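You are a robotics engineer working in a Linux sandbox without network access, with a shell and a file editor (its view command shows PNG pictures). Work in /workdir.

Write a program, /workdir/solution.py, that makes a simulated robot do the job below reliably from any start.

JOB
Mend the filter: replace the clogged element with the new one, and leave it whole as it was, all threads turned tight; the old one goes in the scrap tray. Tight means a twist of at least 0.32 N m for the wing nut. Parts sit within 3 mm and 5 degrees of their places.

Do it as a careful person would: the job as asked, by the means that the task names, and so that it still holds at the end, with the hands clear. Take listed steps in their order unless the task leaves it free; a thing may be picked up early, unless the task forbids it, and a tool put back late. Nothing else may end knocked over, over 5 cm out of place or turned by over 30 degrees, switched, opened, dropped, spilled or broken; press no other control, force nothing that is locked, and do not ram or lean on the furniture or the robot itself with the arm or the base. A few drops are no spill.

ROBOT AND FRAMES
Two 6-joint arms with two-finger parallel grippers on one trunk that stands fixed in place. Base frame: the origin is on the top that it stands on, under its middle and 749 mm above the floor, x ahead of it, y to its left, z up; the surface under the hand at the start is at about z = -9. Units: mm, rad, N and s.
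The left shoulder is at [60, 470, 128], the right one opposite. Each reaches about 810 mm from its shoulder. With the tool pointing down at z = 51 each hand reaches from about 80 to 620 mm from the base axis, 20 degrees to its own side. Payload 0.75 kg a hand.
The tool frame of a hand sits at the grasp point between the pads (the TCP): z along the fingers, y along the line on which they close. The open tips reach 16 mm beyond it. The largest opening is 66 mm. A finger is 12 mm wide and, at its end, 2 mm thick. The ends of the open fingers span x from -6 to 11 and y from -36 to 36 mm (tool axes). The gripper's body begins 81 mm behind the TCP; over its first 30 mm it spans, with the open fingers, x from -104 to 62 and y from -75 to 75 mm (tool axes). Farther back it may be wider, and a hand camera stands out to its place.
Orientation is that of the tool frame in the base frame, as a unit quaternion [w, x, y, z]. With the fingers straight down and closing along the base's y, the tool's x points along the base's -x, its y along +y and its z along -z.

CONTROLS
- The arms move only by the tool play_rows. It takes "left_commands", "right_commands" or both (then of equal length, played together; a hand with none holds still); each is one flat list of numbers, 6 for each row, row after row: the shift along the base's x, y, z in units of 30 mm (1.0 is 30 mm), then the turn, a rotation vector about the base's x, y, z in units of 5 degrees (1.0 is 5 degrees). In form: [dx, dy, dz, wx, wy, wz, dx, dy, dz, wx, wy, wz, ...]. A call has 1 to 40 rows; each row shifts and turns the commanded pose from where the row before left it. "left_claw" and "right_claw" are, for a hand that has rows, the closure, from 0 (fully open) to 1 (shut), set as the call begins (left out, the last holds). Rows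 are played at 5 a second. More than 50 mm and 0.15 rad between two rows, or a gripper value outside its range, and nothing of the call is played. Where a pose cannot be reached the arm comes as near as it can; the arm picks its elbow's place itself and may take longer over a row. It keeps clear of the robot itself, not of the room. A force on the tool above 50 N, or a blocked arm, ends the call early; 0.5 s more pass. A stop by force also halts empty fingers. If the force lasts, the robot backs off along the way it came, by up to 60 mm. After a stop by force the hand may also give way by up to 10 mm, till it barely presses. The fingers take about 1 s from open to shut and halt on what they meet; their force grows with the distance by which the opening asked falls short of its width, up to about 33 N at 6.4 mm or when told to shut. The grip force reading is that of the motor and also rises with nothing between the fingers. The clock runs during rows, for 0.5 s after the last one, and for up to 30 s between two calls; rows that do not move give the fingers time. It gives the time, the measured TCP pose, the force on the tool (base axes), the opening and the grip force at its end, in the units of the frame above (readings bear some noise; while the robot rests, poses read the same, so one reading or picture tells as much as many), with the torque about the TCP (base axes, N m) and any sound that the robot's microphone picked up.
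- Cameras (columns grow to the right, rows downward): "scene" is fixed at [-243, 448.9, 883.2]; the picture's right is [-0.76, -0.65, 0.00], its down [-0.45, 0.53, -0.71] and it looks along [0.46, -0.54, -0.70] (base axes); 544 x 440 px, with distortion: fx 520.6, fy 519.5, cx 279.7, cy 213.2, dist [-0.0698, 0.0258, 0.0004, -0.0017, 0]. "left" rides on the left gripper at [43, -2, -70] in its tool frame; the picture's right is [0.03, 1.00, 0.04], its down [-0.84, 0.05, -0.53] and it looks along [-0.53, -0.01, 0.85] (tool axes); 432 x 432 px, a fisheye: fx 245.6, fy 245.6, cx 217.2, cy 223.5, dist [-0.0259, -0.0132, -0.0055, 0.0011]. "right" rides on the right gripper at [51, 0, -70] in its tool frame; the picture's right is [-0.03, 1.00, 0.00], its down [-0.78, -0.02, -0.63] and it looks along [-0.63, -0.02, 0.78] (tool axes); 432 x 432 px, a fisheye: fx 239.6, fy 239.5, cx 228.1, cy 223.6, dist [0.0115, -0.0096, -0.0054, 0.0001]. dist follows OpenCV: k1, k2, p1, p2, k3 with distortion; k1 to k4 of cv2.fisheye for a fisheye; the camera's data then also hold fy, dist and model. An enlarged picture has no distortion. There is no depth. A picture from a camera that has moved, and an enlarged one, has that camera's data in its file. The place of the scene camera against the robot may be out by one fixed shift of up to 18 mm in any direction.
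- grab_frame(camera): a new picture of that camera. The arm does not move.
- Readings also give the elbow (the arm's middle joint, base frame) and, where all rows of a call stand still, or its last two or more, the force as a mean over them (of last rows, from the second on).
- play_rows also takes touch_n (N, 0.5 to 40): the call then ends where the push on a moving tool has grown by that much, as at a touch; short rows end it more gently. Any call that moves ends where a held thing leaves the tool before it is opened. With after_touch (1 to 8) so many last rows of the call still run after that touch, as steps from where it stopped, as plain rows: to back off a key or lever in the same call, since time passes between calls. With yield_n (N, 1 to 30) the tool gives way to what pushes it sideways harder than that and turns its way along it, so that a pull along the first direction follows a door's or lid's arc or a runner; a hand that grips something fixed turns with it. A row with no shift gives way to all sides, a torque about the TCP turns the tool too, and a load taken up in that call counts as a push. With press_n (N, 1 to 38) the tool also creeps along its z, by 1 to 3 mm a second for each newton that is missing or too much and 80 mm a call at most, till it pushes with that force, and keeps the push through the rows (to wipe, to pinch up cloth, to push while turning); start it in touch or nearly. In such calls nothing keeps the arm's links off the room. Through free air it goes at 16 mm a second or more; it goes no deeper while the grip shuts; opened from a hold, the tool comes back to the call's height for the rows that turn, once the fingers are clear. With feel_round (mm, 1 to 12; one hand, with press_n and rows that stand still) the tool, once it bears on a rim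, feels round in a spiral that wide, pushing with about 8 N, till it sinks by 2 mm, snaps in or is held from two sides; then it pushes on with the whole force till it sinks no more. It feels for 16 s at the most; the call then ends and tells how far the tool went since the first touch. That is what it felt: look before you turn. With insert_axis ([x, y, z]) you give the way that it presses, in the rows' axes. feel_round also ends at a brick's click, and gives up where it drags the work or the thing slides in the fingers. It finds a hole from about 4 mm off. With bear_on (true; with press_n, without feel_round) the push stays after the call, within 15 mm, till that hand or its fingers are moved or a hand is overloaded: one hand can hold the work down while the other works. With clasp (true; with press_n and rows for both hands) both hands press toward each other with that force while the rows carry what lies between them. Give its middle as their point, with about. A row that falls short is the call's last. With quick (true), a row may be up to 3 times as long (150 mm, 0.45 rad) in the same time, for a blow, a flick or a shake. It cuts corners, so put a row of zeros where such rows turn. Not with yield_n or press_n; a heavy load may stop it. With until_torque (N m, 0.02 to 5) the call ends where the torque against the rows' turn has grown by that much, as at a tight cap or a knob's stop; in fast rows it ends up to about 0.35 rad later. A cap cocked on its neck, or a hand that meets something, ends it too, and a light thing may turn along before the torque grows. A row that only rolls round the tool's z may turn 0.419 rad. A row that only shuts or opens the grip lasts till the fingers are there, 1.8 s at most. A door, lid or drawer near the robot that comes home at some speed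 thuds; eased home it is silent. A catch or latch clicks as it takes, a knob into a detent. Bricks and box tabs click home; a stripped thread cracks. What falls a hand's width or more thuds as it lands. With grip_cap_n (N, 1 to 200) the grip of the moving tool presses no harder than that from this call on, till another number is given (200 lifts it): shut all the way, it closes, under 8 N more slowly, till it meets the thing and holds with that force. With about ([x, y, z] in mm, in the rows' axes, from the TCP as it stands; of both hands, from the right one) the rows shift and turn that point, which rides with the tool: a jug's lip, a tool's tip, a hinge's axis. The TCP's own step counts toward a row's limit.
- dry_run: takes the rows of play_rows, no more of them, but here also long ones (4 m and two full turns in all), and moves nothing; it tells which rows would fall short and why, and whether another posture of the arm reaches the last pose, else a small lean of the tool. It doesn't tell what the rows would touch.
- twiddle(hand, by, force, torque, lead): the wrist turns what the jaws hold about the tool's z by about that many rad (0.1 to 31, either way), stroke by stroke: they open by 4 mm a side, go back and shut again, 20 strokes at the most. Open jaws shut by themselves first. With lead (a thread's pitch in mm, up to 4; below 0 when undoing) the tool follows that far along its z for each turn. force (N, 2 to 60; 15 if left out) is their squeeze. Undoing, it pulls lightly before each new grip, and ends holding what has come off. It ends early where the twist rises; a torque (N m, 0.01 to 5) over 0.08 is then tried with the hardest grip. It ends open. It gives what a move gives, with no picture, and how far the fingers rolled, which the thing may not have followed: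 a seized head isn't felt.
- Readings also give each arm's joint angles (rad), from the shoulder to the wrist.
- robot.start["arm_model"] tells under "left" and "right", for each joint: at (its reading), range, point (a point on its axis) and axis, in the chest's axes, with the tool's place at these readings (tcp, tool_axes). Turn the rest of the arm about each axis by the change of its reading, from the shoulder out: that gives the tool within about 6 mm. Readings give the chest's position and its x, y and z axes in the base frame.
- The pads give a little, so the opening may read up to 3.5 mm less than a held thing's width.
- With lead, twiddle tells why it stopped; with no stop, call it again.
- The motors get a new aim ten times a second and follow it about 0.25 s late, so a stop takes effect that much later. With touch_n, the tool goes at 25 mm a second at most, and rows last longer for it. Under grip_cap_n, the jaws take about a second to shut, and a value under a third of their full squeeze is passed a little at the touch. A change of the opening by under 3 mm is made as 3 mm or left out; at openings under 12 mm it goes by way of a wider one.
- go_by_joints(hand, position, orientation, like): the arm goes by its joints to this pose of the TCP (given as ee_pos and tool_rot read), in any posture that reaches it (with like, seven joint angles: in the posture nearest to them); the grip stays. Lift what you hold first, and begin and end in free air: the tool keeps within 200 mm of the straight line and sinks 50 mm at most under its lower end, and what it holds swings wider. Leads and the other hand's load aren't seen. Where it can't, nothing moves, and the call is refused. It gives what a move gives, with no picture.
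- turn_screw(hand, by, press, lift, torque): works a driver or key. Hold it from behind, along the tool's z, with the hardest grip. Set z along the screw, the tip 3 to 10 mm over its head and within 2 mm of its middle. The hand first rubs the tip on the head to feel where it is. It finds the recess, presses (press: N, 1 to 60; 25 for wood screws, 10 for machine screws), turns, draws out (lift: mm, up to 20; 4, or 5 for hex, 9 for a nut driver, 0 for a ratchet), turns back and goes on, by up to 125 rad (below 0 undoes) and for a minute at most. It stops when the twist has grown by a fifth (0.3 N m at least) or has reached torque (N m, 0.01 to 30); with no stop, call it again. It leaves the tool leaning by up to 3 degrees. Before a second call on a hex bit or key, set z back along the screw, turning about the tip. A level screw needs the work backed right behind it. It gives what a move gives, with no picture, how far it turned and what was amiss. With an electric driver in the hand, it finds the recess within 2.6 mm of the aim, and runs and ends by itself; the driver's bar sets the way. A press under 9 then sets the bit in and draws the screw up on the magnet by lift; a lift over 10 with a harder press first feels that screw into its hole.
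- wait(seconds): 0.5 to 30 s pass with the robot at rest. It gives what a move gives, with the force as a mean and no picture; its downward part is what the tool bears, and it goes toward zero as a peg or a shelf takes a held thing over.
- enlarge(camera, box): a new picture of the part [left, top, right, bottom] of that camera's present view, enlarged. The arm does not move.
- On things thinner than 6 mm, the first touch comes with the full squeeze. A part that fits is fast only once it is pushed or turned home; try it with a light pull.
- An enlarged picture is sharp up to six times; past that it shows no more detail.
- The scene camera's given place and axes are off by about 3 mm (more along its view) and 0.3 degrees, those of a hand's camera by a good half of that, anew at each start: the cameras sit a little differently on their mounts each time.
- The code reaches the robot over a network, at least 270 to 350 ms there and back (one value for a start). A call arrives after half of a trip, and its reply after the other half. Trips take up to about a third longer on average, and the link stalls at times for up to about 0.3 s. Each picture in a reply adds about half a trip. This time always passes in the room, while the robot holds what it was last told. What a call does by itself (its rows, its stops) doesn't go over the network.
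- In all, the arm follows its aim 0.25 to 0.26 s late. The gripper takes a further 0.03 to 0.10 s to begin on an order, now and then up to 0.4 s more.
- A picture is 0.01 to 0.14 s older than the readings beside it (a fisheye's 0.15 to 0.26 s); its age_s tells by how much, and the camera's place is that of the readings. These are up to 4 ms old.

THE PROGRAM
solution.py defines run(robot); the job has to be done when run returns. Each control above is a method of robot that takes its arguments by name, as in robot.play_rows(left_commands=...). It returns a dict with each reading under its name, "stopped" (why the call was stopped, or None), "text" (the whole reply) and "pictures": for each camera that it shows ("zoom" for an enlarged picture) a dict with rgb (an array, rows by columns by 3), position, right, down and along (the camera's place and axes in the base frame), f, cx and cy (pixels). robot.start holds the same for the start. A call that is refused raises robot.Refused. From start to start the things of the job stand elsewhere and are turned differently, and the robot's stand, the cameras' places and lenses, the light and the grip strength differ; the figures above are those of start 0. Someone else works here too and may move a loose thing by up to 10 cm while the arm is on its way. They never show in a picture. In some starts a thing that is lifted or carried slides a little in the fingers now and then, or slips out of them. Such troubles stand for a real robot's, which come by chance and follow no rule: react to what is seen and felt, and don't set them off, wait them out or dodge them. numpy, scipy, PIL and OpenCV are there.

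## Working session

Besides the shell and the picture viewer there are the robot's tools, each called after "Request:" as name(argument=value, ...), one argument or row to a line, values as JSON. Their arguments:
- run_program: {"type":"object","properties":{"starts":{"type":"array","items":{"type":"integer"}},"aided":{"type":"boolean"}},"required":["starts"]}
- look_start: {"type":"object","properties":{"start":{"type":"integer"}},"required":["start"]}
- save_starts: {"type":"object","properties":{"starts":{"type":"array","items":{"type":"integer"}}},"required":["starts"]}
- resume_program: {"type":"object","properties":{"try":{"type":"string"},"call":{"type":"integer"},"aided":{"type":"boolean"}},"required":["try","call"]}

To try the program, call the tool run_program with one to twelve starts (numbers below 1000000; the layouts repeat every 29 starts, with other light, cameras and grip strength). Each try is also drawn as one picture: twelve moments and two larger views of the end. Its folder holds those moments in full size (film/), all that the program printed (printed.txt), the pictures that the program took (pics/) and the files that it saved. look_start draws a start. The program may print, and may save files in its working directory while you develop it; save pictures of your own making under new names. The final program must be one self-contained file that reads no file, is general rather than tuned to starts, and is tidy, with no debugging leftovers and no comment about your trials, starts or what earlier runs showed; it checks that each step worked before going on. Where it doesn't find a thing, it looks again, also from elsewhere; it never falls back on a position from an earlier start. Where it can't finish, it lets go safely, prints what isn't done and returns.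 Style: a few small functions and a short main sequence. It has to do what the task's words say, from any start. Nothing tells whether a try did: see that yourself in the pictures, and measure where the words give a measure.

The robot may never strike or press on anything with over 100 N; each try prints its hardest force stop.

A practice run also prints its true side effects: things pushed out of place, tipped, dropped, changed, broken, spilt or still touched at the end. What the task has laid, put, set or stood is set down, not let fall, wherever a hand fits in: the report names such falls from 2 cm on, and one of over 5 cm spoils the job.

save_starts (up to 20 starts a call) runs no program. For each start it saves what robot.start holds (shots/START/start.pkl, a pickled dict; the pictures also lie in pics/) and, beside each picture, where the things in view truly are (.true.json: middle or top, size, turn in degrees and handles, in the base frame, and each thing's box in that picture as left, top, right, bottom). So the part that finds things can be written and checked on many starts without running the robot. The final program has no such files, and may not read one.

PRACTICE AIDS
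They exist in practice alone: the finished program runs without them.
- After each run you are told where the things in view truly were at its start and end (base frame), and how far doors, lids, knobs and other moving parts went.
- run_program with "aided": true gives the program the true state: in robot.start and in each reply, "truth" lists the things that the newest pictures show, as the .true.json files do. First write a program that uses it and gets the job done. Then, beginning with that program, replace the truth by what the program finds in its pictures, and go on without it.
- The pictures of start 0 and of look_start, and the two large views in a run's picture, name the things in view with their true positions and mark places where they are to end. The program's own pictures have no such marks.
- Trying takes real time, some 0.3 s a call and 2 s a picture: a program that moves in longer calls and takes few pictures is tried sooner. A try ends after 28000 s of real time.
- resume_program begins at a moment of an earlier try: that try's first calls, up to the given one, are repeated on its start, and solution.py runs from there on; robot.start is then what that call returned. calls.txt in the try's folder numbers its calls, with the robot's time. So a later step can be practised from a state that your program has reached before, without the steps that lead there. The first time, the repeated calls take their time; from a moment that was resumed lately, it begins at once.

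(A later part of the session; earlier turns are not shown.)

Request:
run_program(
  starts=[100,101,102,103,104,105,106,107,108,109,110,111],
)

```text
start 100: the program ran to its end; ended at 1558 s after 825 calls; force stops 0; side effects: none; picture: runs/034_start100/film.png
truly, at the start (base frame, mm): new element middle [299.0, -220.0, 29.0], turned 130.0 degrees; sight ring middle [277.0, -43.0, 108.0], turned -88.0 degrees; filter cover middle [277.0, -43.0, 128.0], turned -88.0 degrees; wing nut middle [277.0, -43.0, 149.0], turned 40.0 degrees; clogged element middle [277.0, -43.0, 66.0], turned -88.0 degrees; scrap tray top [316.0, 298.0, 4.0], turned -56.0 degrees; scrap tray middle [316.0, 298.0, 17.0], turned -56.0 degrees; leaflet middle [603.0, -31.0, 133.0], turned -92.0 degrees
truly, at the end (base frame, mm): new element middle [277.0, -42.0, 66.0], turned 146.0 degrees; sight ring middle [277.0, -43.0, 108.0], turned -89.0 degrees; filter cover middle [276.0, -43.0, 128.0], turned -90.0 degrees; wing nut middle [277.0, -43.0, 148.0], turned -47.0 degrees; clogged element middle [313.0, 297.0, 33.0], turned -56.0 degrees; scrap tray top [316.0, 298.0, 4.0], turned -56.0 degrees; scrap tray middle [316.0, 298.0, 17.0], turned -56.0 degrees
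Done

start 101: the program ran to its end; ended at 1562 s after 797 calls; force stops 0; side effects: none; picture: runs/034_start101/film.png
truly, at the start (base frame, mm): new element middle [244.0, -76.0, 17.0], turned 110.0 degrees; sight ring middle [189.0, 35.0, 90.0], turned -88.0 degrees; filter cover middle [189.0, 35.0, 108.0], turned -88.0 degrees; wing nut middle [189.0, 35.0, 128.0], turned -121.0 degrees; clogged element middle [189.0, 35.0, 51.0], turned -88.0 degrees; scrap tray top [203.0, 288.0, -5.0], turned -91.0 degrees; leaflet middle [464.0, 159.0, 113.0], turned -73.0 degrees; scrap tray middle [203.0, 288.0, 8.0], turned -91.0 degrees
truly, at the end (base frame, mm): new element middle [190.0, 34.0, 51.0], turned 132.0 degrees; sight ring middle [189.0, 34.0, 90.0], turned -89.0 degrees; filter cover middle [189.0, 33.0, 108.0], turned -89.0 degrees; wing nut middle [189.0, 35.0, 126.0], turned 150.0 degrees; clogged element middle [202.0, 287.0, 21.0], turned -68.0 degrees; scrap tray top [203.0, 288.0, -5.0], turned -91.0 degrees; scrap tray middle [203.0, 288.0, 8.0], turned -91.0 degrees; leaflet middle [465.0, 158.0, 113.0], turned -74.0 degrees; test oil bottle middle [533.0, -564.0, 98.0], turned -86.0 degrees
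Done

start 102: the program ran to its end; ended at 1552 s after 837 calls; force stops 0; side effects: none; picture: runs/034_start102/film.png
truly, at the start (base frame, mm): new element middle [171.0, -258.0, 22.0], turned -16.0 degrees; sight ring middle [223.0, -97.0, 99.0], turned -87.0 degrees; filter cover middle [223.0, -97.0, 118.0], turned -87.0 degrees; wing nut middle [223.0, -97.0, 137.0], turned -87.0 degrees; clogged element middle [223.0, -97.0, 57.0], turned -87.0 degrees; scrap tray top [101.0, 195.0, -2.0], turned -124.0 degrees; leaflet middle [498.0, -178.0, 125.0], turned -69.0 degrees; diesel filter box middle [579.0, 442.0, 27.0], turned -109.0 degrees; diesel filter box middle [584.0, 588.0, 27.0], turned -86.0 degrees
truly, at the end (base frame, mm): new element middle [223.0, -98.0, 57.0], turned -39.0 degrees; sight ring middle [223.0, -98.0, 99.0], turned -88.0 degrees; filter cover middle [224.0, -97.0, 118.0], turned -88.0 degrees; wing nut middle [223.0, -97.0, 137.0], turned 130.0 degrees; clogged element middle [98.0, 191.0, 26.0], turned -95.0 degrees; scrap tray top [101.0, 192.0, -2.0], turned -124.0 degrees; leaflet middle [498.0, -178.0, 125.0], turned -69.0 degrees; scrap tray middle [101.0, 192.0, 12.0], turned -124.0 degrees
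Mishap: the new element is not where it was expected
Done

start 103: the program ran to its end; ended at 1561 s after 796 calls; force stops 0; side effects: none; picture: runs/034_start103/film.png
truly, at the start (base frame, mm): new element middle [155.0, -274.0, 28.0], turned -106.0 degrees; sight ring middle [235.0, -138.0, 108.0], turned -88.0 degrees; filter cover middle [235.0, -138.0, 128.0], turned -88.0 degrees; wing nut middle [235.0, -138.0, 148.0], turned -88.0 degrees; clogged element middle [235.0, -138.0, 65.0], turned -88.0 degrees; scrap tray top [209.0, 155.0, 3.0], turned -84.0 degrees; diesel filter box middle [577.0, 419.0, 34.0], turned -112.0 degrees; diesel filter box middle [581.0, 539.0, 34.0], turned -100.0 degrees
truly, at the end (base frame, mm): new element middle [236.0, -137.0, 65.0], turned -106.0 degrees; sight ring middle [235.0, -137.0, 108.0], turned -93.0 degrees; filter cover middle [234.0, -139.0, 128.0], turned -93.0 degrees; wing nut middle [235.0, -138.0, 148.0], turned 164.0 degrees; clogged element middle [210.0, 156.0, 32.0], turned -56.0 degrees; scrap tray top [209.0, 155.0, 3.0], turned -84.0 degrees; scrap tray middle [209.0, 155.0, 16.0], turned -84.0 degrees; diesel filter box middle [577.0, 419.0, 34.0], turned -112.0 degrees; leaflet middle [492.0, -68.0, 123.0], turned -101.0 degrees
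Mishap: stopped in row 10 (right hand): the held thing left the tool; the commanded pose is now the measured one
Done

start 104: the program ran to its end; ended at 1517 s after 772 calls; force stops 0; side effects: none; picture: runs/034_start104/film.png
truly, at the start (base frame, mm): new element middle [219.0, -194.0, 18.0], turned -108.0 degrees; sight ring middle [210.0, -57.0, 93.0], turned -96.0 degrees; filter cover middle [210.0, -57.0, 113.0], turned -96.0 degrees; wing nut middle [210.0, -57.0, 133.0], turned -134.0 degrees; clogged element middle [210.0, -57.0, 53.0], turned -96.0 degrees; scrap tray top [175.0, 248.0, -6.0], turned -107.0 degrees; leaflet middle [453.0, 21.0, 121.0], turned -89.0 degrees; scrap tray middle [175.0, 248.0, 7.0], turned -107.0 degrees
truly, at the end (base frame, mm): new element middle [211.0, -58.0, 53.0], turned -75.0 degrees; sight ring middle [211.0, -57.0, 93.0], turned -96.0 degrees; filter cover middle [211.0, -56.0, 113.0], turned -106.0 degrees; wing nut middle [210.0, -57.0, 131.0], turned 124.0 degrees; clogged element middle [174.0, 249.0, 22.0], turned -85.0 degrees; scrap tray top [175.0, 247.0, -6.0], turned -107.0 degrees; scrap tray middle [175.0, 247.0, 7.0], turned -107.0 degrees
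Mishap: the cover is not where it was expected
Done

start 105: the program ran to its end; ended at 1451 s after 771 calls; force stops 0; side effects: none; picture: runs/034_start105/film.png
truly, at the start (base frame, mm): new element middle [175.0, -47.0, 22.0], turned 113.0 degrees; sight ring middle [299.0, -42.0, 94.0], turned -86.0 degrees; filter cover middle [299.0, -42.0, 113.0], turned -86.0 degrees; wing nut middle [299.0, -42.0, 131.0], turned -86.0 degrees; clogged element middle [299.0, -42.0, 55.0], turned -86.0 degrees; scrap tray top [233.0, 169.0, -1.0], turned -113.0 degrees; scrap tray middle [233.0, 169.0, 11.0], turned -113.0 degrees; leaflet middle [532.0, -123.0, 122.0], turned -68.0 degrees
truly, at the end (base frame, mm): new element middle [299.0, -41.0, 55.0], turned 99.0 degrees; sight ring middle [299.0, -41.0, 94.0], turned -86.0 degrees; filter cover middle [298.0, -42.0, 113.0], turned -87.0 degrees; wing nut middle [299.0, -42.0, 131.0], turned 175.0 degrees; clogged element middle [232.0, 170.0, 26.0], turned -81.0 degrees; scrap tray top [233.0, 169.0, -1.0], turned -113.0 degrees; scrap tray middle [233.0, 169.0, 11.0], turned -113.0 degrees; leaflet middle [532.0, -123.0, 122.0], turned -68.0 degrees
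Done

start 106: the program ran to its end; ended at 1494 s after 791 calls; force stops 0; side effects: none; picture: runs/034_start106/film.png
truly, at the start (base frame, mm): new element middle [245.0, -329.0, 22.0], turned -55.0 degrees; sight ring middle [247.0, -91.0, 97.0], turned -84.0 degrees; filter cover middle [247.0, -91.0, 117.0], turned -84.0 degrees; wing nut middle [247.0, -91.0, 138.0], turned 127.0 degrees; clogged element middle [247.0, -91.0, 57.0], turned -84.0 degrees; scrap tray top [111.0, 179.0, -3.0], turned -90.0 degrees; diesel filter box middle [515.0, 603.0, 28.0], turned -57.0 degrees; diesel filter box middle [583.0, 456.0, 28.0], turned -62.0 degrees; leaflet middle [535.0, -169.0, 128.0], turned -99.0 degrees; test oil bottle middle [617.0, -617.0, 99.0], turned -37.0 degrees
truly, at the end (base frame, mm): new element middle [248.0, -90.0, 57.0], turned -29.0 degrees; sight ring middle [248.0, -90.0, 97.0], turned -84.0 degrees; filter cover middle [248.0, -90.0, 117.0], turned -85.0 degrees; wing nut middle [247.0, -91.0, 135.0], turned -173.0 degrees; clogged element middle [110.0, 180.0, 26.0], turned -93.0 degrees; scrap tray top [112.0, 175.0, -3.0], turned -90.0 degrees; scrap tray middle [112.0, 175.0, 10.0], turned -90.0 degrees; leaflet middle [535.0, -169.0, 128.0], turned -99.0 degrees
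Done

start 107: the program ran to its end; ended at 1471 s after 770 calls; force stops 0; side effects: none; picture: runs/034_start107/film.png
truly, at the start (base frame, mm): new element middle [197.0, -210.0, 24.0], turned -122.0 degrees; sight ring middle [285.0, -118.0, 102.0], turned -95.0 degrees; filter cover middle [285.0, -118.0, 122.0], turned -95.0 degrees; wing nut middle [285.0, -118.0, 142.0], turned 108.0 degrees; clogged element middle [285.0, -118.0, 60.0], turned -95.0 degrees; scrap tray top [234.0, 207.0, 0.0], turned -99.0 degrees; leaflet middle [534.0, -177.0, 138.0], turned -80.0 degrees; scrap tray middle [234.0, 207.0, 14.0], turned -99.0 degrees
truly, at the end (base frame, mm): new element middle [286.0, -118.0, 60.0], turned -127.0 degrees; sight ring middle [286.0, -118.0, 102.0], turned -96.0 degrees; filter cover middle [285.0, -119.0, 122.0], turned -115.0 degrees; wing nut middle [285.0, -118.0, 141.0], turned 141.0 degrees; clogged element middle [234.0, 202.0, 29.0], turned -61.0 degrees; scrap tray top [234.0, 207.0, 0.0], turned -99.0 degrees; scrap tray middle [234.0, 207.0, 14.0], turned -99.0 degrees; leaflet middle [534.0, -177.0, 138.0], turned -80.0 degrees
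Mishap: the cover is not where it was expected
Done

start 108: the program ran to its end; ended at 1447 s after 726 calls; force stops 0; side effects: none; picture: runs/034_start108/film.png
truly, at the start (base frame, mm): new element middle [58.0, -207.0, 30.0], turned 41.0 degrees; sight ring middle [227.0, -140.0, 112.0], turned -94.0 degrees; filter cover middle [227.0, -140.0, 133.0], turned -94.0 degrees; wing nut middle [227.0, -140.0, 153.0], turned -94.0 degrees; clogged element middle [227.0, -140.0, 67.0], turned -94.0 degrees; scrap tray top [272.0, 182.0, 3.0], turned -82.0 degrees; leaflet middle [475.0, -211.0, 128.0], turned -95.0 degrees; scrap tray middle [272.0, 182.0, 18.0], turned -82.0 degrees; diesel filter box middle [614.0, 515.0, 31.0], turned -94.0 degrees
truly, at the end (base frame, mm): new element middle [227.0, -139.0, 67.0], turned 14.0 degrees; sight ring middle [226.0, -139.0, 112.0], turned -94.0 degrees; filter cover middle [226.0, -140.0, 132.0], turned -94.0 degrees; wing nut middle [227.0, -140.0, 153.0], turned 153.0 degrees; clogged element middle [271.0, 181.0, 34.0], turned -51.0 degrees; scrap tray top [272.0, 182.0, 3.0], turned -82.0 degrees; leaflet middle [475.0, -211.0, 128.0], turned -95.0 degrees; scrap tray middle [272.0, 182.0, 18.0], turned -82.0 degrees
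Done

start 109: the program ran to its end; ended at 1481 s after 762 calls; force stops 0; side effects: none; picture: runs/034_start109/film.png
truly, at the start (base frame, mm): new element middle [222.0, -291.0, 22.0], turned -98.0 degrees; sight ring middle [251.0, -5.0, 105.0], turned -88.0 degrees; filter cover middle [251.0, -5.0, 127.0], turned -88.0 degrees; wing nut middle [251.0, -5.0, 148.0], turned -100.0 degrees; clogged element middle [251.0, -5.0, 61.0], turned -88.0 degrees; scrap tray top [317.0, 303.0, -5.0], turned -58.0 degrees; leaflet middle [531.0, -93.0, 129.0], turned -91.0 degrees; scrap tray middle [317.0, 303.0, 8.0], turned -58.0 degrees
truly, at the end (base frame, mm): new element middle [251.0, -5.0, 61.0], turned -84.0 degrees; sight ring middle [250.0, -4.0, 105.0], turned -103.0 degrees; filter cover middle [250.0, -5.0, 127.0], turned -103.0 degrees; wing nut middle [251.0, -5.0, 147.0], turned -71.0 degrees; clogged element middle [314.0, 303.0, 26.0], turned -53.0 degrees; scrap tray top [317.0, 303.0, -5.0], turned -58.0 degrees; scrap tray middle [317.0, 303.0, 8.0], turned -58.0 degrees
Done

start 110: the program ran to its end; ended at 1537 s after 804 calls; force stops 0; side effects: us filter cover was dropped, not set down; picture: runs/034_start110/film.png
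truly, at the start (base frame, mm): new element middle [262.0, -177.0, 21.0], turned -172.0 degrees; sight ring middle [299.0, 35.0, 94.0], turned -88.0 degrees; filter cover middle [299.0, 35.0, 113.0], turned -88.0 degrees; wing nut middle [299.0, 35.0, 133.0], turned 107.0 degrees; clogged element middle [299.0, 35.0, 55.0], turned -88.0 degrees; scrap tray top [312.0, 255.0, -2.0], turned -92.0 degrees; scrap tray middle [312.0, 255.0, 13.0], turned -92.0 degrees; leaflet middle [580.0, 114.0, 128.0], turned -102.0 degrees
truly, at the end (base frame, mm): new element middle [300.0, 35.0, 55.0], turned -163.0 degrees; sight ring middle [298.0, 36.0, 94.0], turned -83.0 degrees; filter cover middle [294.0, 195.0, 5.0], turned 68.0 degrees; wing nut middle [119.0, 151.0, 5.0], turned -63.0 degrees; clogged element middle [323.0, 242.0, 25.0], turned -66.0 degrees; scrap tray middle [325.0, 241.0, 13.0], turned -89.0 degrees
Mishap: stopped in row 15 (left hand): the held thing left the tool; the commanded pose is now the measured one
Mishap: the fingers did not get round the cover
Mishap: the fingers did not get round the cover
Mishap: the fingers did not get round the cover
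Mishap: the fingers did not get round the cover
Mishap: the fingers did not get round the cover
Mishap: the fingers did not get round the cover
Stopped: the cover could not be handled
Not done: refit the cover; screw the wing nut on tight

start 111: the program ran to its end; ended at 1536 s after 792 calls; force stops 0; side effects: none; picture: runs/034_start111/film.png
truly, at the start (base frame, mm): new element middle [139.0, -176.0, 22.0], turned 126.0 degrees; sight ring middle [265.0, 16.0, 103.0], turned -88.0 degrees; filter cover middle [265.0, 16.0, 124.0], turned -88.0 degrees; wing nut middle [265.0, 16.0, 144.0], turned -88.0 degrees; clogged element middle [265.0, 16.0, 59.0], turned -88.0 degrees; scrap tray top [390.0, 350.0, -4.0], turned -68.0 degrees; leaflet middle [465.0, -8.0, 116.0], turned -84.0 degrees; scrap tray middle [390.0, 350.0, 9.0], turned -68.0 degrees
truly, at the end (base frame, mm): new element middle [264.0, 16.0, 59.0], turned 118.0 degrees; sight ring middle [264.0, 17.0, 103.0], turned -71.0 degrees; filter cover middle [264.0, 16.0, 124.0], turned -88.0 degrees; wing nut middle [265.0, 16.0, 144.0], turned 21.0 degrees; clogged element middle [384.0, 350.0, 26.0], turned -43.0 degrees; scrap tray top [390.0, 350.0, -4.0], turned -68.0 degrees; scrap tray middle [390.0, 350.0, 9.0], turned -68.0 degrees
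Mishap: the sight ring is not where it was expected
Done
```

```bash
cd /workdir && ls runs/034_start110 runs/034_start110/film && ls runs/034_start110/pics | wc -l && grep -n "left the tool" -B12 -A12 runs/034_start110/calls.txt | cut -c1-220 | head -80
```

```text
runs/034_start110:
calls.txt
film
film.png
pics
printed.txt
solution.py

runs/034_start110/film:
00_0s.png
01_47s.png
02_86s.png
03_153s.png
04_241s.png
05_386s.png
06_533s.png
07_732s.png
08_904s.png
09_1117s.png
10_1308s.png
11_1537s.png
338
```

View /workdir/runs/034_start110/film.png

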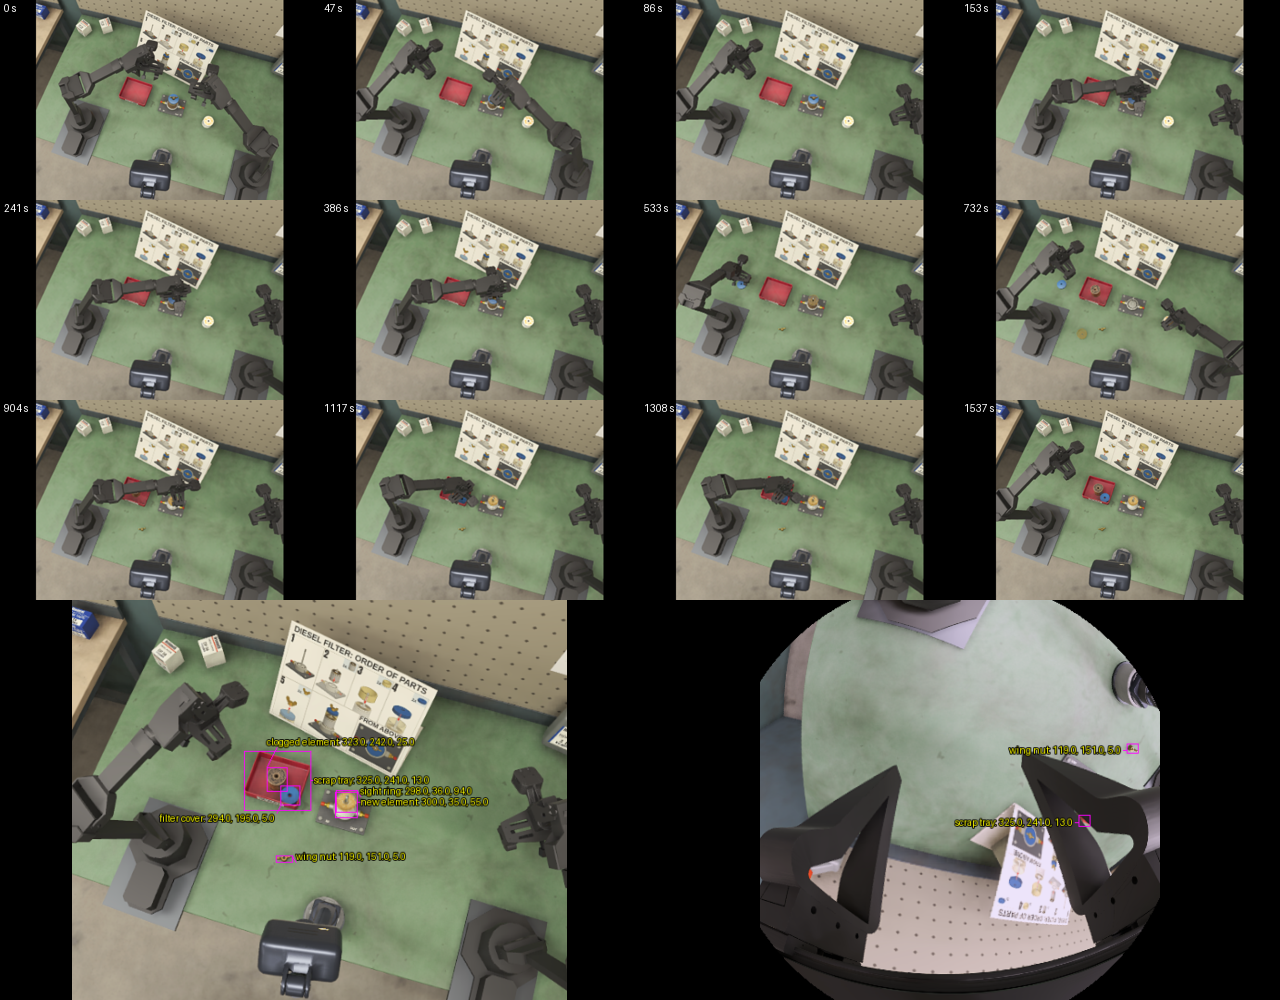

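```bash
cd /workdir && sed -n 1,5p runs/034_start110/calls.txt | cut -c1-200; awk 'NR>=470 && NR<=600' runs/034_start110/calls.txt | cut -c1-140; ls runs/034_start110/pics | grep png | tail -75 | tr '\n' ' '
```

```text
1 0.9 s go_by_joints
2 1.9 s go_by_joints
3 5.4 s play_rows
4 5.7 s enlarge
5 10.2 s play_rows
470 953.5 s go_by_joints
471 954.9 s play_rows
472 955.2 s enlarge
473 961.0 s play_rows
474 962.1 s go_by_joints
475 963.5 s play_rows
476 963.8 s grab_frame
477 964.9 s enlarge
478 968.4 s play_rows
479 968.7 s enlarge
480 970.2 s enlarge
481 972.0 s enlarge
482 973.5 s enlarge
483 975.1 s enlarge
484 976.7 s enlarge
485 978.3 s enlarge
486 979.8 s enlarge
487 984.7 s play_rows
488 985.7 s go_by_joints
489 987.2 s play_rows
490 987.5 s grab_frame
491 988.4 s enlarge
492 991.9 s play_rows
493 992.3 s enlarge
494 997.6 s play_rows
495 998.6 s go_by_joints
496 1000.0 s play_rows
497 1000.4 s grab_frame
498 1005.9 s play_rows
499 1006.9 s go_by_joints
500 1009.9 s play_rows
501 1010.2 s enlarge
502 1013.6 s play_rows
503 1015.5 s play_rows
504 1016.5 s go_by_joints
505 1020.6 s play_rows
506 1020.9 s enlarge
507 1022.7 s play_rows
508 1024.1 s play_rows
509 1025.5 s play_rows
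510 1027.0 s play_rows
511 1028.4 s play_rows
512 1029.8 s play_rows
513 1031.3 s play_rows
514 1032.7 s play_rows
515 1034.2 s play_rows
516 1035.6 s play_rows
517 1037.1 s play_rows
518 1038.5 s play_rows
519 1040.3 s play_rows
520 1041.8 s play_rows
521 1043.2 s play_rows
522 1047.0 s play_rows
523 1048.5 s play_rows
524 1049.9 s play_rows
525 1051.3 s play_rows
526 1052.8 s play_rows
527 1056.4 s play_rows
528 1057.5 s go_by_joints
529 1058.9 s play_rows
530 1059.2 s enlarge
531 1065.0 s play_rows
532 1066.1 s go_by_joints
533 1067.5 s play_rows
534 1067.8 s grab_frame
535 1068.9 s enlarge
536 1072.5 s play_rows
537 1072.8 s enlarge
538 1074.3 s enlarge
539 1076.2 s enlarge
540 1077.8 s enlarge
541 1079.3 s enlarge
542 1080.9 s enlarge
543 1082.4 s enlarge
544 1084.0 s enlarge
545 1088.9 s play_rows
546 1089.9 s go_by_joints
547 1091.3 s play_rows
548 1091.7 s grab_frame
549 1092.7 s enlarge
550 1096.2 s play_rows
551 1096.5 s enlarge
552 1101.8 s play_rows
553 1102.9 s go_by_joints
554 1104.3 s play_rows
555 1104.6 s grab_frame
556 1109.7 s play_rows
557 1110.8 s go_by_joints
558 1113.8 s play_rows
559 1114.1 s enlarge
560 1116.9 s play_rows
561 1117.2 s enlarge
562 1119.0 s play_rows
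563 1120.5 s play_rows
564 1121.9 s play_rows
565 1123.3 s play_rows
566 1124.7 s play_rows
567 1126.3 s play_rows
568 1127.7 s play_rows
569 1129.1 s play_rows
570 1130.5 s play_rows
571 1132.0 s play_rows
572 1133.4 s play_rows
573 1134.8 s play_rows
574 1136.6 s play_rows
575 1138.1 s play_rows
576 1139.5 s play_rows
577 1143.3 s play_rows
578 1144.8 s play_rows
579 1146.2 s play_rows
580 1147.6 s play_rows
581 1149.0 s play_rows
582 1152.7 s play_rows
583 1153.7 s go_by_joints
584 1155.2 s play_rows
585 1155.5 s enlarge
586 1161.3 s play_rows
587 1162.3 s go_by_joints
588 1163.8 s play_rows
589 1164.1 s grab_frame
590 1165.2 s enlarge
591 1168.7 s play_rows
592 1169.0 s enlarge
593 1170.5 s enlarge
594 1172.3 s enlarge
595 1173.8 s enlarge
596 1175.4 s enlarge
597 1177.1 s enlarge
598 1178.7 s enlarge
599 1180.2 s enlarge
600 1185.0 s play_rows
601_zoom.png 605_left.png 606_zoom.png 608_zoom.png 612_left.png 616_zoom.png 619_zoom.png 643_zoom.png 647_left.png 648_zoom.png 650_zoom.png 651_zoom.png 652_zoom.png 653_zoom.png 654_zoom.png 655_zoom.png 657_zoom.png 658_zoom.png 662_left.png 663_zoom.png 665_zoom.png 669_left.png 673_zoom.png 675_zoom.png 700_zoom.png 704_left.png 705_zoom.png 707_zoom.png 708_zoom.png 709_zoom.png 710_zoom.png 711_zoom.png 712_zoom.png 713_zoom.png 714_zoom.png 718_left.png 719_zoom.png 721_zoom.png 725_left.png 729_zoom.png 732_zoom.png 756_zoom.png 760_left.png 761_zoom.png 763_zoom.png 764_zoom.png 765_zoom.png 766_zoom.png 767_zoom.png 768_zoom.png 769_zoom.png 770_zoom.png 775_left.png 776_zoom.png 778_zoom.png 782_left.png 786_zoom.png 788_zoom.png 812_zoom.png 816_left.png 817_zoom.png 820_zoom.png 821_zoom.png 822_zoom.png 823_zoom.png 824_zoom.png 825_zoom.png 826_zoom.png 827_zoom.png 831_left.png 832_zoom.png 834_zoom.png 838_left.png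 842_zoom.png 844_zoom.png 
```

```bash
cd /workdir && cat mk.sh fin.sh; cat dev/dbg.py dev/resume.py dev/e10.py; cat tools/mont.py tools/ed.py; grep -n "DEBUG" src/*.py | cut -c1-200
```

```text
cd /workdir; cat src/*.py dev/dbg.py > solution.py; python3 -B -c "import solution"
cd /workdir; cat src/*.py | grep -v '# DEBUG$' | python3 -c "
import sys,re;open('solution.py','w').write(re.sub(r'\n{4,}','\n\n\n',sys.stdin.read()))"; python3 -B -c "import solution"

import pickle,builtins
np.set_printoptions(precision=1,suppress=True,linewidth=200)
BLIND=()
SEEN=[];LOW=[];ARMS=[]
def print(*a):
    with open('log.txt','a') as f: builtins.print(*a,file=f)
    if str(a[0]).startswith(('Mishap','Stopped','Not done','Done')): builtins.print(*a)
def show(arm,tag='',ref=None):
    r=arm.reply;d=arm.side;T=arm.tool
    print(' ',tag,'t%.0f'%r['time'],T[:3,3]-(0 if ref is None else ref[:3,3]),'q7 %.2f lag %.3f'%(arm.joints[6],arm.aim[6]-arm.joints[6]),'Fz',r[d+'_contact_force'][2],'T',arm.twist,'w',arm.width)
def log_see(arm,part,view,guess,frame,share,reach,tilt):
    SEEN.append(1);seat=part.seat;way=part.tilt
    with open('seen.pkl','ab') as f: pickle.dump(dict(name=part.name,lens={**view.lens,'rgb':cv2.imencode('.png',np.asarray(view.lens['rgb'],np.uint8))[1]},gains=arm.gains,camera=view.camera,tool=arm.tool,guess=guess,frame=frame,share=share,reach=reach,tilt=tilt,width=arm.width,seat=seat,scale=BENCH[0].scale,way=way,base=BENCH[0].base),f)
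    print('    see%d'%(len(SEEN)-1),part.name+('~%d'%way if way else ''),'%.2f'%share,'d',(frame-guess)[:3,3],'seat',(frame-seat)[:3,3],'tilt',np.degrees(frame[:2,2]),'hand',apply(inv(arm.tool),frame[:3,3]))
_note=Arm.note
def note(self,reply):
    _note(self,reply)
    ex=[l for l in reply['text'].split('\n') if not l.startswith(('left','right','chest','time'))]
    if ex and reply['time']>0: print('TEXT',reply['time'],self.side,*ex)
Arm.note=note
_play=Arm.play
def play(self,aims,**o):
    q0=self.joints;a0=self.aim
    try: _play(self,aims,**o)
    finally:
        import sys
        names=[];fr=sys._getframe(1)
        while fr and len(names)<4: names.append(fr.f_code.co_name);fr=fr.f_back
        L=sys._getframe(1).f_locals
        with open('moves.pkl','ab') as f: pickle.dump(dict(side=self.side,t=self.reply['time'],q0=q0,a0=a0,q=self.joints,aim=self.aim,bias=self.bias,load=self.load(self.joints),tool=self.tool,target=L.get('target'),course=L.get('course'),leads=L.get('leads'),free=L.get('free'),names=names,F=self.reply[self.side+'_contact_force'],T=self.reply[self.side+'_ft_torque'],w=self.width),f)
Arm.play=play
BENCH=[];_binit=Bench.__init__
def binit(self,*a):
    _binit(self,*a);BENCH.append(self)
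def log_way(arm,part,view,guess,fits,marks):
    fr,sh,k=fits[np.argmax(marks)];part.lies(k);log_see(arm,part,view,guess,fr,sh,18,0);part.lies(0)
    print('    ways',['%.2f'%max(f[1] for f in fits if f[2]==j) for j in WAYS[part.name]])
Bench.__init__=binit
_overviews=overviews
def overviews(bench,arm):
    for view in _overviews(bench,arm):
        with open('views.pkl','ab') as f: pickle.dump(dict(lens={**view.lens,'rgb':cv2.imencode('.png',np.asarray(view.lens['rgb'],np.uint8))[1]},gains=arm.gains,camera=view.camera,base=bench.base,scale=bench.scale,t=arm.reply['time'],side=arm.side,frames={p.name:p.frame for p in bench.parts}),f)
        yield view
_survey=survey
def survey(robot):
    for c in ('left','right','scene'):
        if c not in robot.start['pictures']: robot.start['pictures'][c]=robot.grab_frame(camera=c)['pictures'][c]
    return _survey(robot)
def tr(bench,part,tag):
    arm=bench.arms[0];T={}
    for c in ('scene','left','right'):
        for t in arm.robot.grab_frame(camera=c).get('truth',[]): T[t['name']]=t
    o=[(n,t.get('centre'),t['tilt']) for n,t in T.items() if t.get('tilt',0)>3];print('TRUTH',tag,part.name,o);return o
CNT=[]
def upset(n):
    todo=[1]
    def step(bench,part):
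        if todo:
            todo.pop()
            if n==0:
                arm=plan(bench,part,part.frame)[0];pick(bench,arm,part,0);was=free_spot(bench,arm,part,300,420,140)
                travel(bench,arm,arm.hand(was[:3,3]+Z*110,0.3,0)@turn(X*.65));let_go(arm);arm.rise(60)
            for k in range(n):
                t=part.tilt;part.tilt=90
                if part is bench.nut and len(CNT)%4: part.frame=part.frame@turn(Z*np.pi/2);o=part.outline;part.outline=lying(o,0,0,0,np.pi/2);part.hold=13*part.scale;part.span=43*part.scale;part.rocks=True
                CNT.append(1);tip_up(bench,part)
                part is bench.nut or part.lies(t+90)
            tr(bench,part,'upset')
        find_upright(bench,part);tr(bench,part,'after')
    return step
CNT.append(1)
STEPS=STEPS[:2]+tuple(('x','nut',upset(1)) for _ in range(3))+STEPS[2:4]+(('x','cover',upset(2)),('x','new',upset(1)),('x','ring',upset(1)))+STEPS[4:]
import sys
from PIL import Image,ImageDraw
out=sys.argv[1]; cols=int(sys.argv[2]); sc=float(sys.argv[3]); fs=sys.argv[4:]
ims=[Image.open(f).convert('RGB') for f in fs]
ims=[i.resize((int(i.width*sc),int(i.height*sc)),Image.LANCZOS) for i in ims]
w=max(i.width for i in ims);h=max(i.height for i in ims)
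W=Image.new('RGB',(w*cols,h*((len(ims)+cols-1)//cols)))
for k,(i,f) in enumerate(zip(ims,fs)):
    ImageDraw.Draw(i).text((3,3),'/'.join(f.split('/')[-3:]).replace('pics/',''),fill=(255,255,0))
    W.paste(i,(w*(k%cols),h*(k//cols)))
W.save(out)
def sub(f,*pairs):
    f='/workdir/'+f;s=open(f).read()
    for a,b in zip(pairs[::2],pairs[1::2]):
        assert s.count(a)==1,(s.count(a),a);s=s.replace(a,b)
    open(f,'w').write(s)
def func(f,name,text):
    """replace a top-level function/class or a method (name starting with 4 spaces)"""
    import re
    f='/workdir/'+f;s=open(f).read();ind=name[:len(name)-len(name.lstrip())]
    m=re.search(r'^%s(def|class) %s\b.*?(?=\n+^ {0,%d}\S|\Z)'%(ind,name.strip(),len(ind)),s,re.S|re.M);assert m,name
    s=s[:m.start()]+text.strip('\n')+s[m.end():]
    open(f,'w').write(re.sub(r'\n{4,}','\n\n\n',s).rstrip('\n')+'\n')
src/b_view.py:72:    view.dbg = pixels, normals, offsets, clear, slopes @ step  # DEBUG
src/d_arm.py:101:        self.aim is aim or print('REFUSED')  # DEBUG
src/d_arm.py:164:            LOW.append('%.1f/%.0f/%.0f' % (left, self.push, lead))  # DEBUG
src/d_arm.py:170:        print('    lower', *LOW[-7:]); LOW.clear()  # DEBUG
src/e_cal.py:17:        share > 0.8 or print('mount', share, step_of(inv(arm.tool) @ seen))  # DEBUG
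src/e_cal.py:78:        share > 0.55 or print('sight', arm.side, share, seen[:3, 3])  # DEBUG
src/e_cal.py:113:        print('cal', base[:3, 3], '%.2f %.2f' % (58 * scale, misfit), len(left), len(right))  # DEBUG
src/f_bench.py:78:    log_see(arm, part, view, guess, *clearest(fits), reach, 0)  # DEBUG
src/f_bench.py:120:    log_way(arm, part, view, guess, fits, marks)  # DEBUG
src/f_bench.py:163:    print('room', room.max())  # DEBUG
src/f_bench.py:175:        min(sides) < 50 or print('tray', np.round(middle), np.round(sides))  # DEBUG
src/g_hand.py:78:    print('plan', part.name, arm.side, 'lean %.2f cost %.2f' % (lean, cost), part.frame[:3, 3], goal[:3, 3])  # DEBUG
src/g_hand.py:103:    log_see(arm, part, view, arm.tool @ part.held, frame, share, 10, 1)  # DEBUG
src/g_hand.py:122:    show(arm, 'shut', grip)  # DEBUG
src/g_hand.py:150:        show(arm, 'slip', tool)  # DEBUG
src/h_nut.py:51:        show(arm, 'off', bench.nut.frame)  # DEBUG
src/h_nut.py:64:            show(arm, 'tight')  # DEBUG
src/h_nut.py:80:        show(arm, 'on', nut.frame)  # DEBUG
src/i_main.py:50:    arm.robot.grab_frame(camera='scene')  # DEBUG
src/i_main.py:74:    arm.robot.grab_frame(camera='scene')  # DEBUG
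```

```bash
cd /workdir && P=runs/034_start110/pics; ls $P | grep png | awk -F_ '$1>=510 && $1<=600' | tr '\n' ' '; python3 tools/mont.py v/m.png 4 0.8 $P/55[0-9]_left.png $P/55[5-9]_zoom.png $P/56[0-4]_zoom.png $P/612_left.png $P/616_zoom.png $P/619_zoom.png $P/842_zoom.png $P/844_zoom.png
```

```text
527_zoom.png 531_left.png 532_zoom.png 534_zoom.png 535_zoom.png 536_zoom.png 537_zoom.png 538_zoom.png 539_zoom.png 540_zoom.png 541_zoom.png 545_left.png 546_zoom.png 548_zoom.png 552_left.png 557_zoom.png 562_zoom.png 587_zoom.png 591_left.png 592_zoom.png 594_zoom.png 595_zoom.png 596_zoom.png 597_zoom.png 598_zoom.png 599_zoom.png 600_zoom.png 
```

View /workdir/v/m.png

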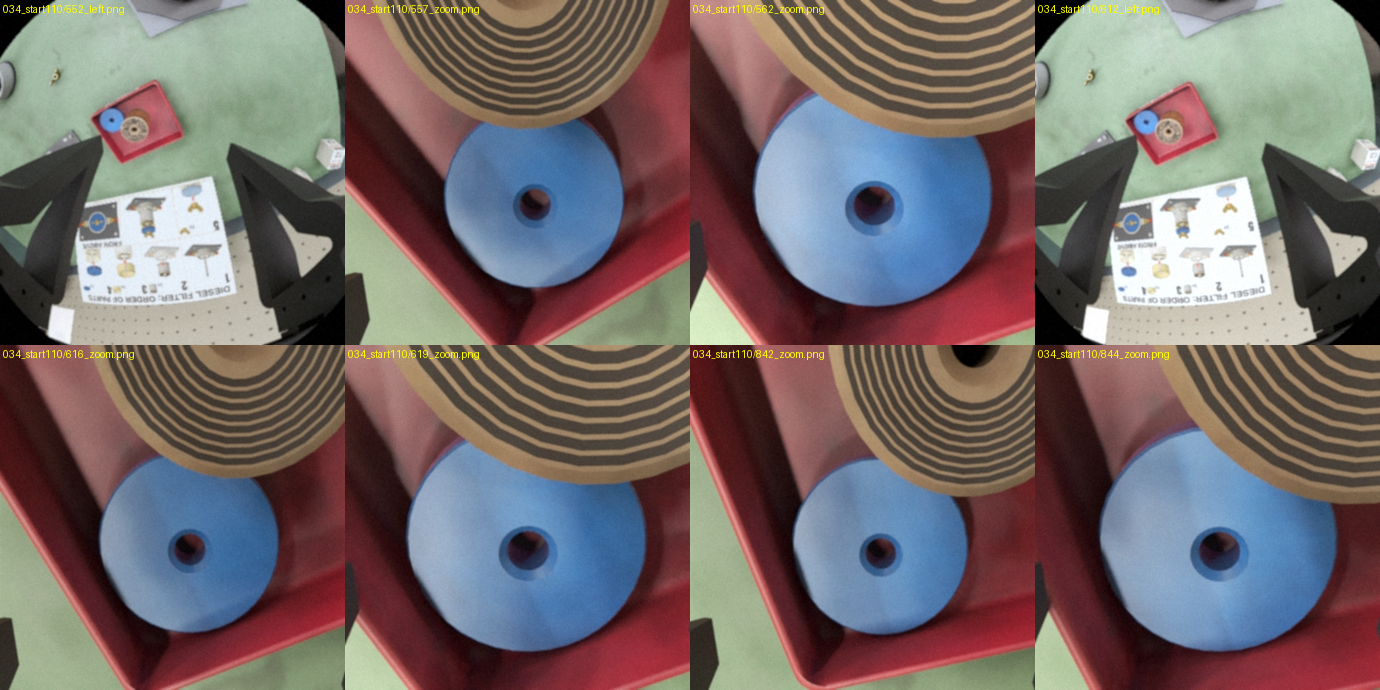

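```bash
cd /workdir && grep -l "left the tool" runs/*/printed.txt; for f in $(grep -l "left the tool" runs/033*/log.txt runs/021*/log.txt runs/019*/log.txt); do echo == $f; grep -E "^plan|left the tool|Mishap|Stopped|Done" $f | cut -c1-150 | grep -B1 -A2 "^TEXT"; done; cat tools/spot.py; sed -n 1,60p tools/dry.py
```

```text
runs/013_start16/printed.txt
runs/017_start16/printed.txt
runs/017_start2/printed.txt
runs/017_start3/printed.txt
runs/019_start10/printed.txt
runs/019_start2/printed.txt
runs/019_start8/printed.txt
runs/021_start15/printed.txt
runs/021_start2/printed.txt
runs/023_start2/printed.txt
runs/027_start18/printed.txt
runs/028_start25/printed.txt
runs/030_start25/printed.txt
runs/030_start26/printed.txt
runs/031_start26/printed.txt
runs/032_start10/printed.txt
runs/032_start7/printed.txt
runs/033_start57/printed.txt
runs/033_start68/printed.txt
runs/034_start103/printed.txt
runs/034_start110/printed.txt
== runs/033_start57/log.txt
plan cover left lean 0.00 cost 0.00 [317.8  30.2 105. ] [160.   50.   -8.2]
TEXT 516.5 left stopped in row 12 (left hand): the held thing left the tool; the commanded pose is now the measured one
Mishap: stopped in row 12 (left hand): the held thing left the tool; the commanded pose is now the measured one
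plan sight ring left lean 0.00 cost 0.00 [317.8  30.2  80.5] [375.  320.   -8.2]
== runs/033_start68/log.txt
plan cover right lean 0.00 cost 0.00 [   5.3 -169.    -4.6] [ 259.3 -151.3  108.5]
TEXT 811.0 right stopped in row 10 (right hand): the held thing left the tool; the commanded pose is now the measured one
Mishap: stopped in row 10 (right hand): the held thing left the tool; the commanded pose is now the measured one
plan cover right lean 0.00 cost 0.00 [   1.3 -168.5   -6.7] [ 259.3 -151.3  108.5]
== runs/021_start15/log.txt
plan cover right lean 0.00 cost 0.00 [ 294.7 -469.4   -1.5] [223.3 -98.7 117.5]
TEXT 967.3 right stopped in row 10 (right hand): the held thing left the tool; the commanded pose is now the measured one
Mishap: stopped in row 10 (right hand): the held thing left the tool; the commanded pose is now the measured one
plan cover right lean 0.00 cost 0.18 [ 291.1 -449.    -1.8] [223.3 -98.7 117.5]
== runs/021_start2/log.txt
plan wing nut right lean 0.00 cost 0.00 [303.3 -62.3 129.5] [303.3 -62.3 129.5]
TEXT 401.6 right heard: thud stopped in row 10 (right hand): the held thing left the tool; the commanded pose is now the measured one
Mishap: stopped in row 10 (right hand): the held thing left the tool; the commanded pose is now the measured one
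Mishap: the wing nut was not found upright
== runs/019_start10/log.txt
plan old element left lean 0.64 cost 0.64 [ 258.3 -150.6   27.3] [295.5 213.5  -3.2]
TEXT 559.0 left stopped in row 8 (left hand): the held thing left the tool; the commanded pose is now the measured one
Trying again: stopped in row 8 (left hand): the held thing left the tool; the commanded pose is now the measured one
plan old element left lean 0.64 cost 0.64 [ 258.6 -151.1   27.2] [295.6 213.9  -3.2]
== runs/019_start2/log.txt
plan old element left lean 0.40 cost 0.40 [303.2 -62.1  28.4] [355.  203.6  -5.6]
TEXT 613.9 left stopped in row 8 (left hand): the held thing left the tool; the commanded pose is now the measured one
Trying again: stopped in row 8 (left hand): the held thing left the tool; the commanded pose is now the measured one
plan old element left lean 0.40 cost 0.40 [302.4 -61.4  27.2] [354.4 204.5  -5.6]
--
plan cover right lean 0.00 cost 0.00 [ 214.6 -264.5   -7.2] [303.2 -62.1 116.9]
TEXT 991.5 right stopped in row 15 (right hand): the held thing left the tool; the commanded pose is now the measured one
Trying again: stopped in row 15 (right hand): the held thing left the tool; the commanded pose is now the measured one
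plan cover right lean 0.00 cost 0.00 [145.5  28.1  -6.7] [303.2 -62.1 116.9]
== runs/019_start8/log.txt
plan old element right lean 0.48 cost 0.48 [ 268.2 -118.    30.4] [180.  130.   -0.9]
TEXT 565.1 right stopped in row 8 (right hand): the held thing left the tool; the commanded pose is now the measured one
Trying again: stopped in row 8 (right hand): the held thing left the tool; the commanded pose is now the measured one
plan old element right lean 0.48 cost 0.48 [ 268.1 -118.    29.8] [180.  130.   -0.9]
from common import *
import common,builtins
for f in sorted(glob.glob('/workdir/runs/0[23]*/views.pkl')):
    run=f.split('/')[-2];V=loadviews(run)
    class A: pass
    a=A();a.side='right' if V[0]['base'][1,3]<0 else 'left';a.shoulder=np.array([60,-470. if a.side=='right' else 470,128])
    W=[d for d in V if d['side']==a.side]
    if len(W)<4: continue
    out=[];common.print=lambda t,r:out.append(int(r))
    d0=W[3];b=Bench([],d0['base'],d0['scale'])
    for p in b.parts: p.frame=d0['frames'][p.name]
    U={}
    for d in W[3:]+W[:3]: U.setdefault(round(heading(d['camera'][:,0])*2),d)
    common.overviews=lambda b,a:map(viewof,U.values())
    for br in(0,.8,-.8):
        try: s=free_spot(b,a,b.ring,br);out.append(s[:2,3].astype(int))
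        except Trouble: out.append('none')
    builtins.print(run,a.side[0],len(U),*out)
"""ideal-arm dry run of the motions: dry.py job|tip layouts..."""
exec(open('/workdir/tools/common.py').read())
import builtins
print=lambda *a:None
show=log_see=lambda *a:None
LOW=[];LOG=[]
class R:
    def grab_frame(s,**k): pass
Arm.hold_still=lambda s:None
def move(s,target,pace=26.,free=True):
    c=s.course(target,max(pace,20))[0];s.joints=c[-1];LOG.append((c,norm((s.tool-target)[:3,3]),[s.true_pose(q) for q in c]))
Arm.move=move
Arm.lower=lambda s,t,b=0:s.move(t) or 0
Arm.claw=lambda s,*c:None
see=lambda *a:None
holds=lambda *a:True
check_hold=lambda a,p:a.tool@p.held
def truth(s):
    th={}
    for c in ['scene','right','left']:
        for t in json.load(open(f'/workdir/shots/{s}/pics/000_{c}.true.json'))['things']: th[t['name']]=t
    return th
CORN=np.array([c for b in HAND_BOXES[[0,2]] for c in itertools.product(*b.T)])
def report(tag,z0):
    Q=np.vstack([l[0] for l in LOG]);T=[t for l in LOG for t in l[2]]
    out='%s j6 %.2f..%.2f j5 %.2f j7 %.2f j4 %.2f err %.0f lean %.2f low %.0f mast %.0f'%(tag,Q[:,5].min(),Q[:,5].max(),abs(Q[:,4]).max(),abs(Q[:,6]).max(),Q[:,3].max(),max(l[1] for l in LOG),max(np.arccos(min(1,-t[2,2])) for t in T),min(apply(t,CORN)[:,2].min() for t in T)-z0,min(clearance(t,MAST) for t in T));LOG.clear();return out
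def setup(s):
    rb=R();rb.start=pickle.load(open(f'/workdir/shots/{s}/start.pkl','rb'));T=truth(s);z=T['new element']['foot_top_z'][0]
    g=lambda n,h=0:pose([*T[n].get('centre',T[n].get('top'))[:2],z+h])
    b=Bench([Arm(rb,c) for c in('left','right')],g('filter cover'),T['filter cover']['size'][0]/58);b.new.frame=g('new element')
    for a in b.arms: rest(a)
    LOG.clear();return b,g,z
if __name__=='__main__':
  for s in map(int,sys.argv[2:]):
    b,g,z=setup(s);out=[]
    if sys.argv[1]=='job':
        for p in b.parts[:3]: p.frame=pose((900,0,0))
        for p,goal in((b.old,g('scrap tray',4)),(b.new,b.new.seat)):
            try: a,l=plan(b,p,goal);pick(b,a,p,l);place(b,a,p,goal,l);out.append(report(a.side[0],z))
            except Trouble as t: out.append(str(t))
        builtins.print(s,*out,sep=' | ')
    else:
        for r in(240,305,370):
          for yaw in(0,3):
            a=b.arms[0];p=b.nut;p.lies(102 if yaw else 50);p.frame=pose(a.shoulder*[1,.6,0]+[250,0,z],rot(Z*yaw))
            free_spot=lambda *x,**k:pose(a.shoulder*[1,1,0]+[r,0,z])
            try: tip_up(b,p);travel(b,a,a.hand(a.home));builtins.print(s,r,yaw,report(a.side,z))
            except Trouble as t: builtins.print(s,r,t);a.part=None
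```

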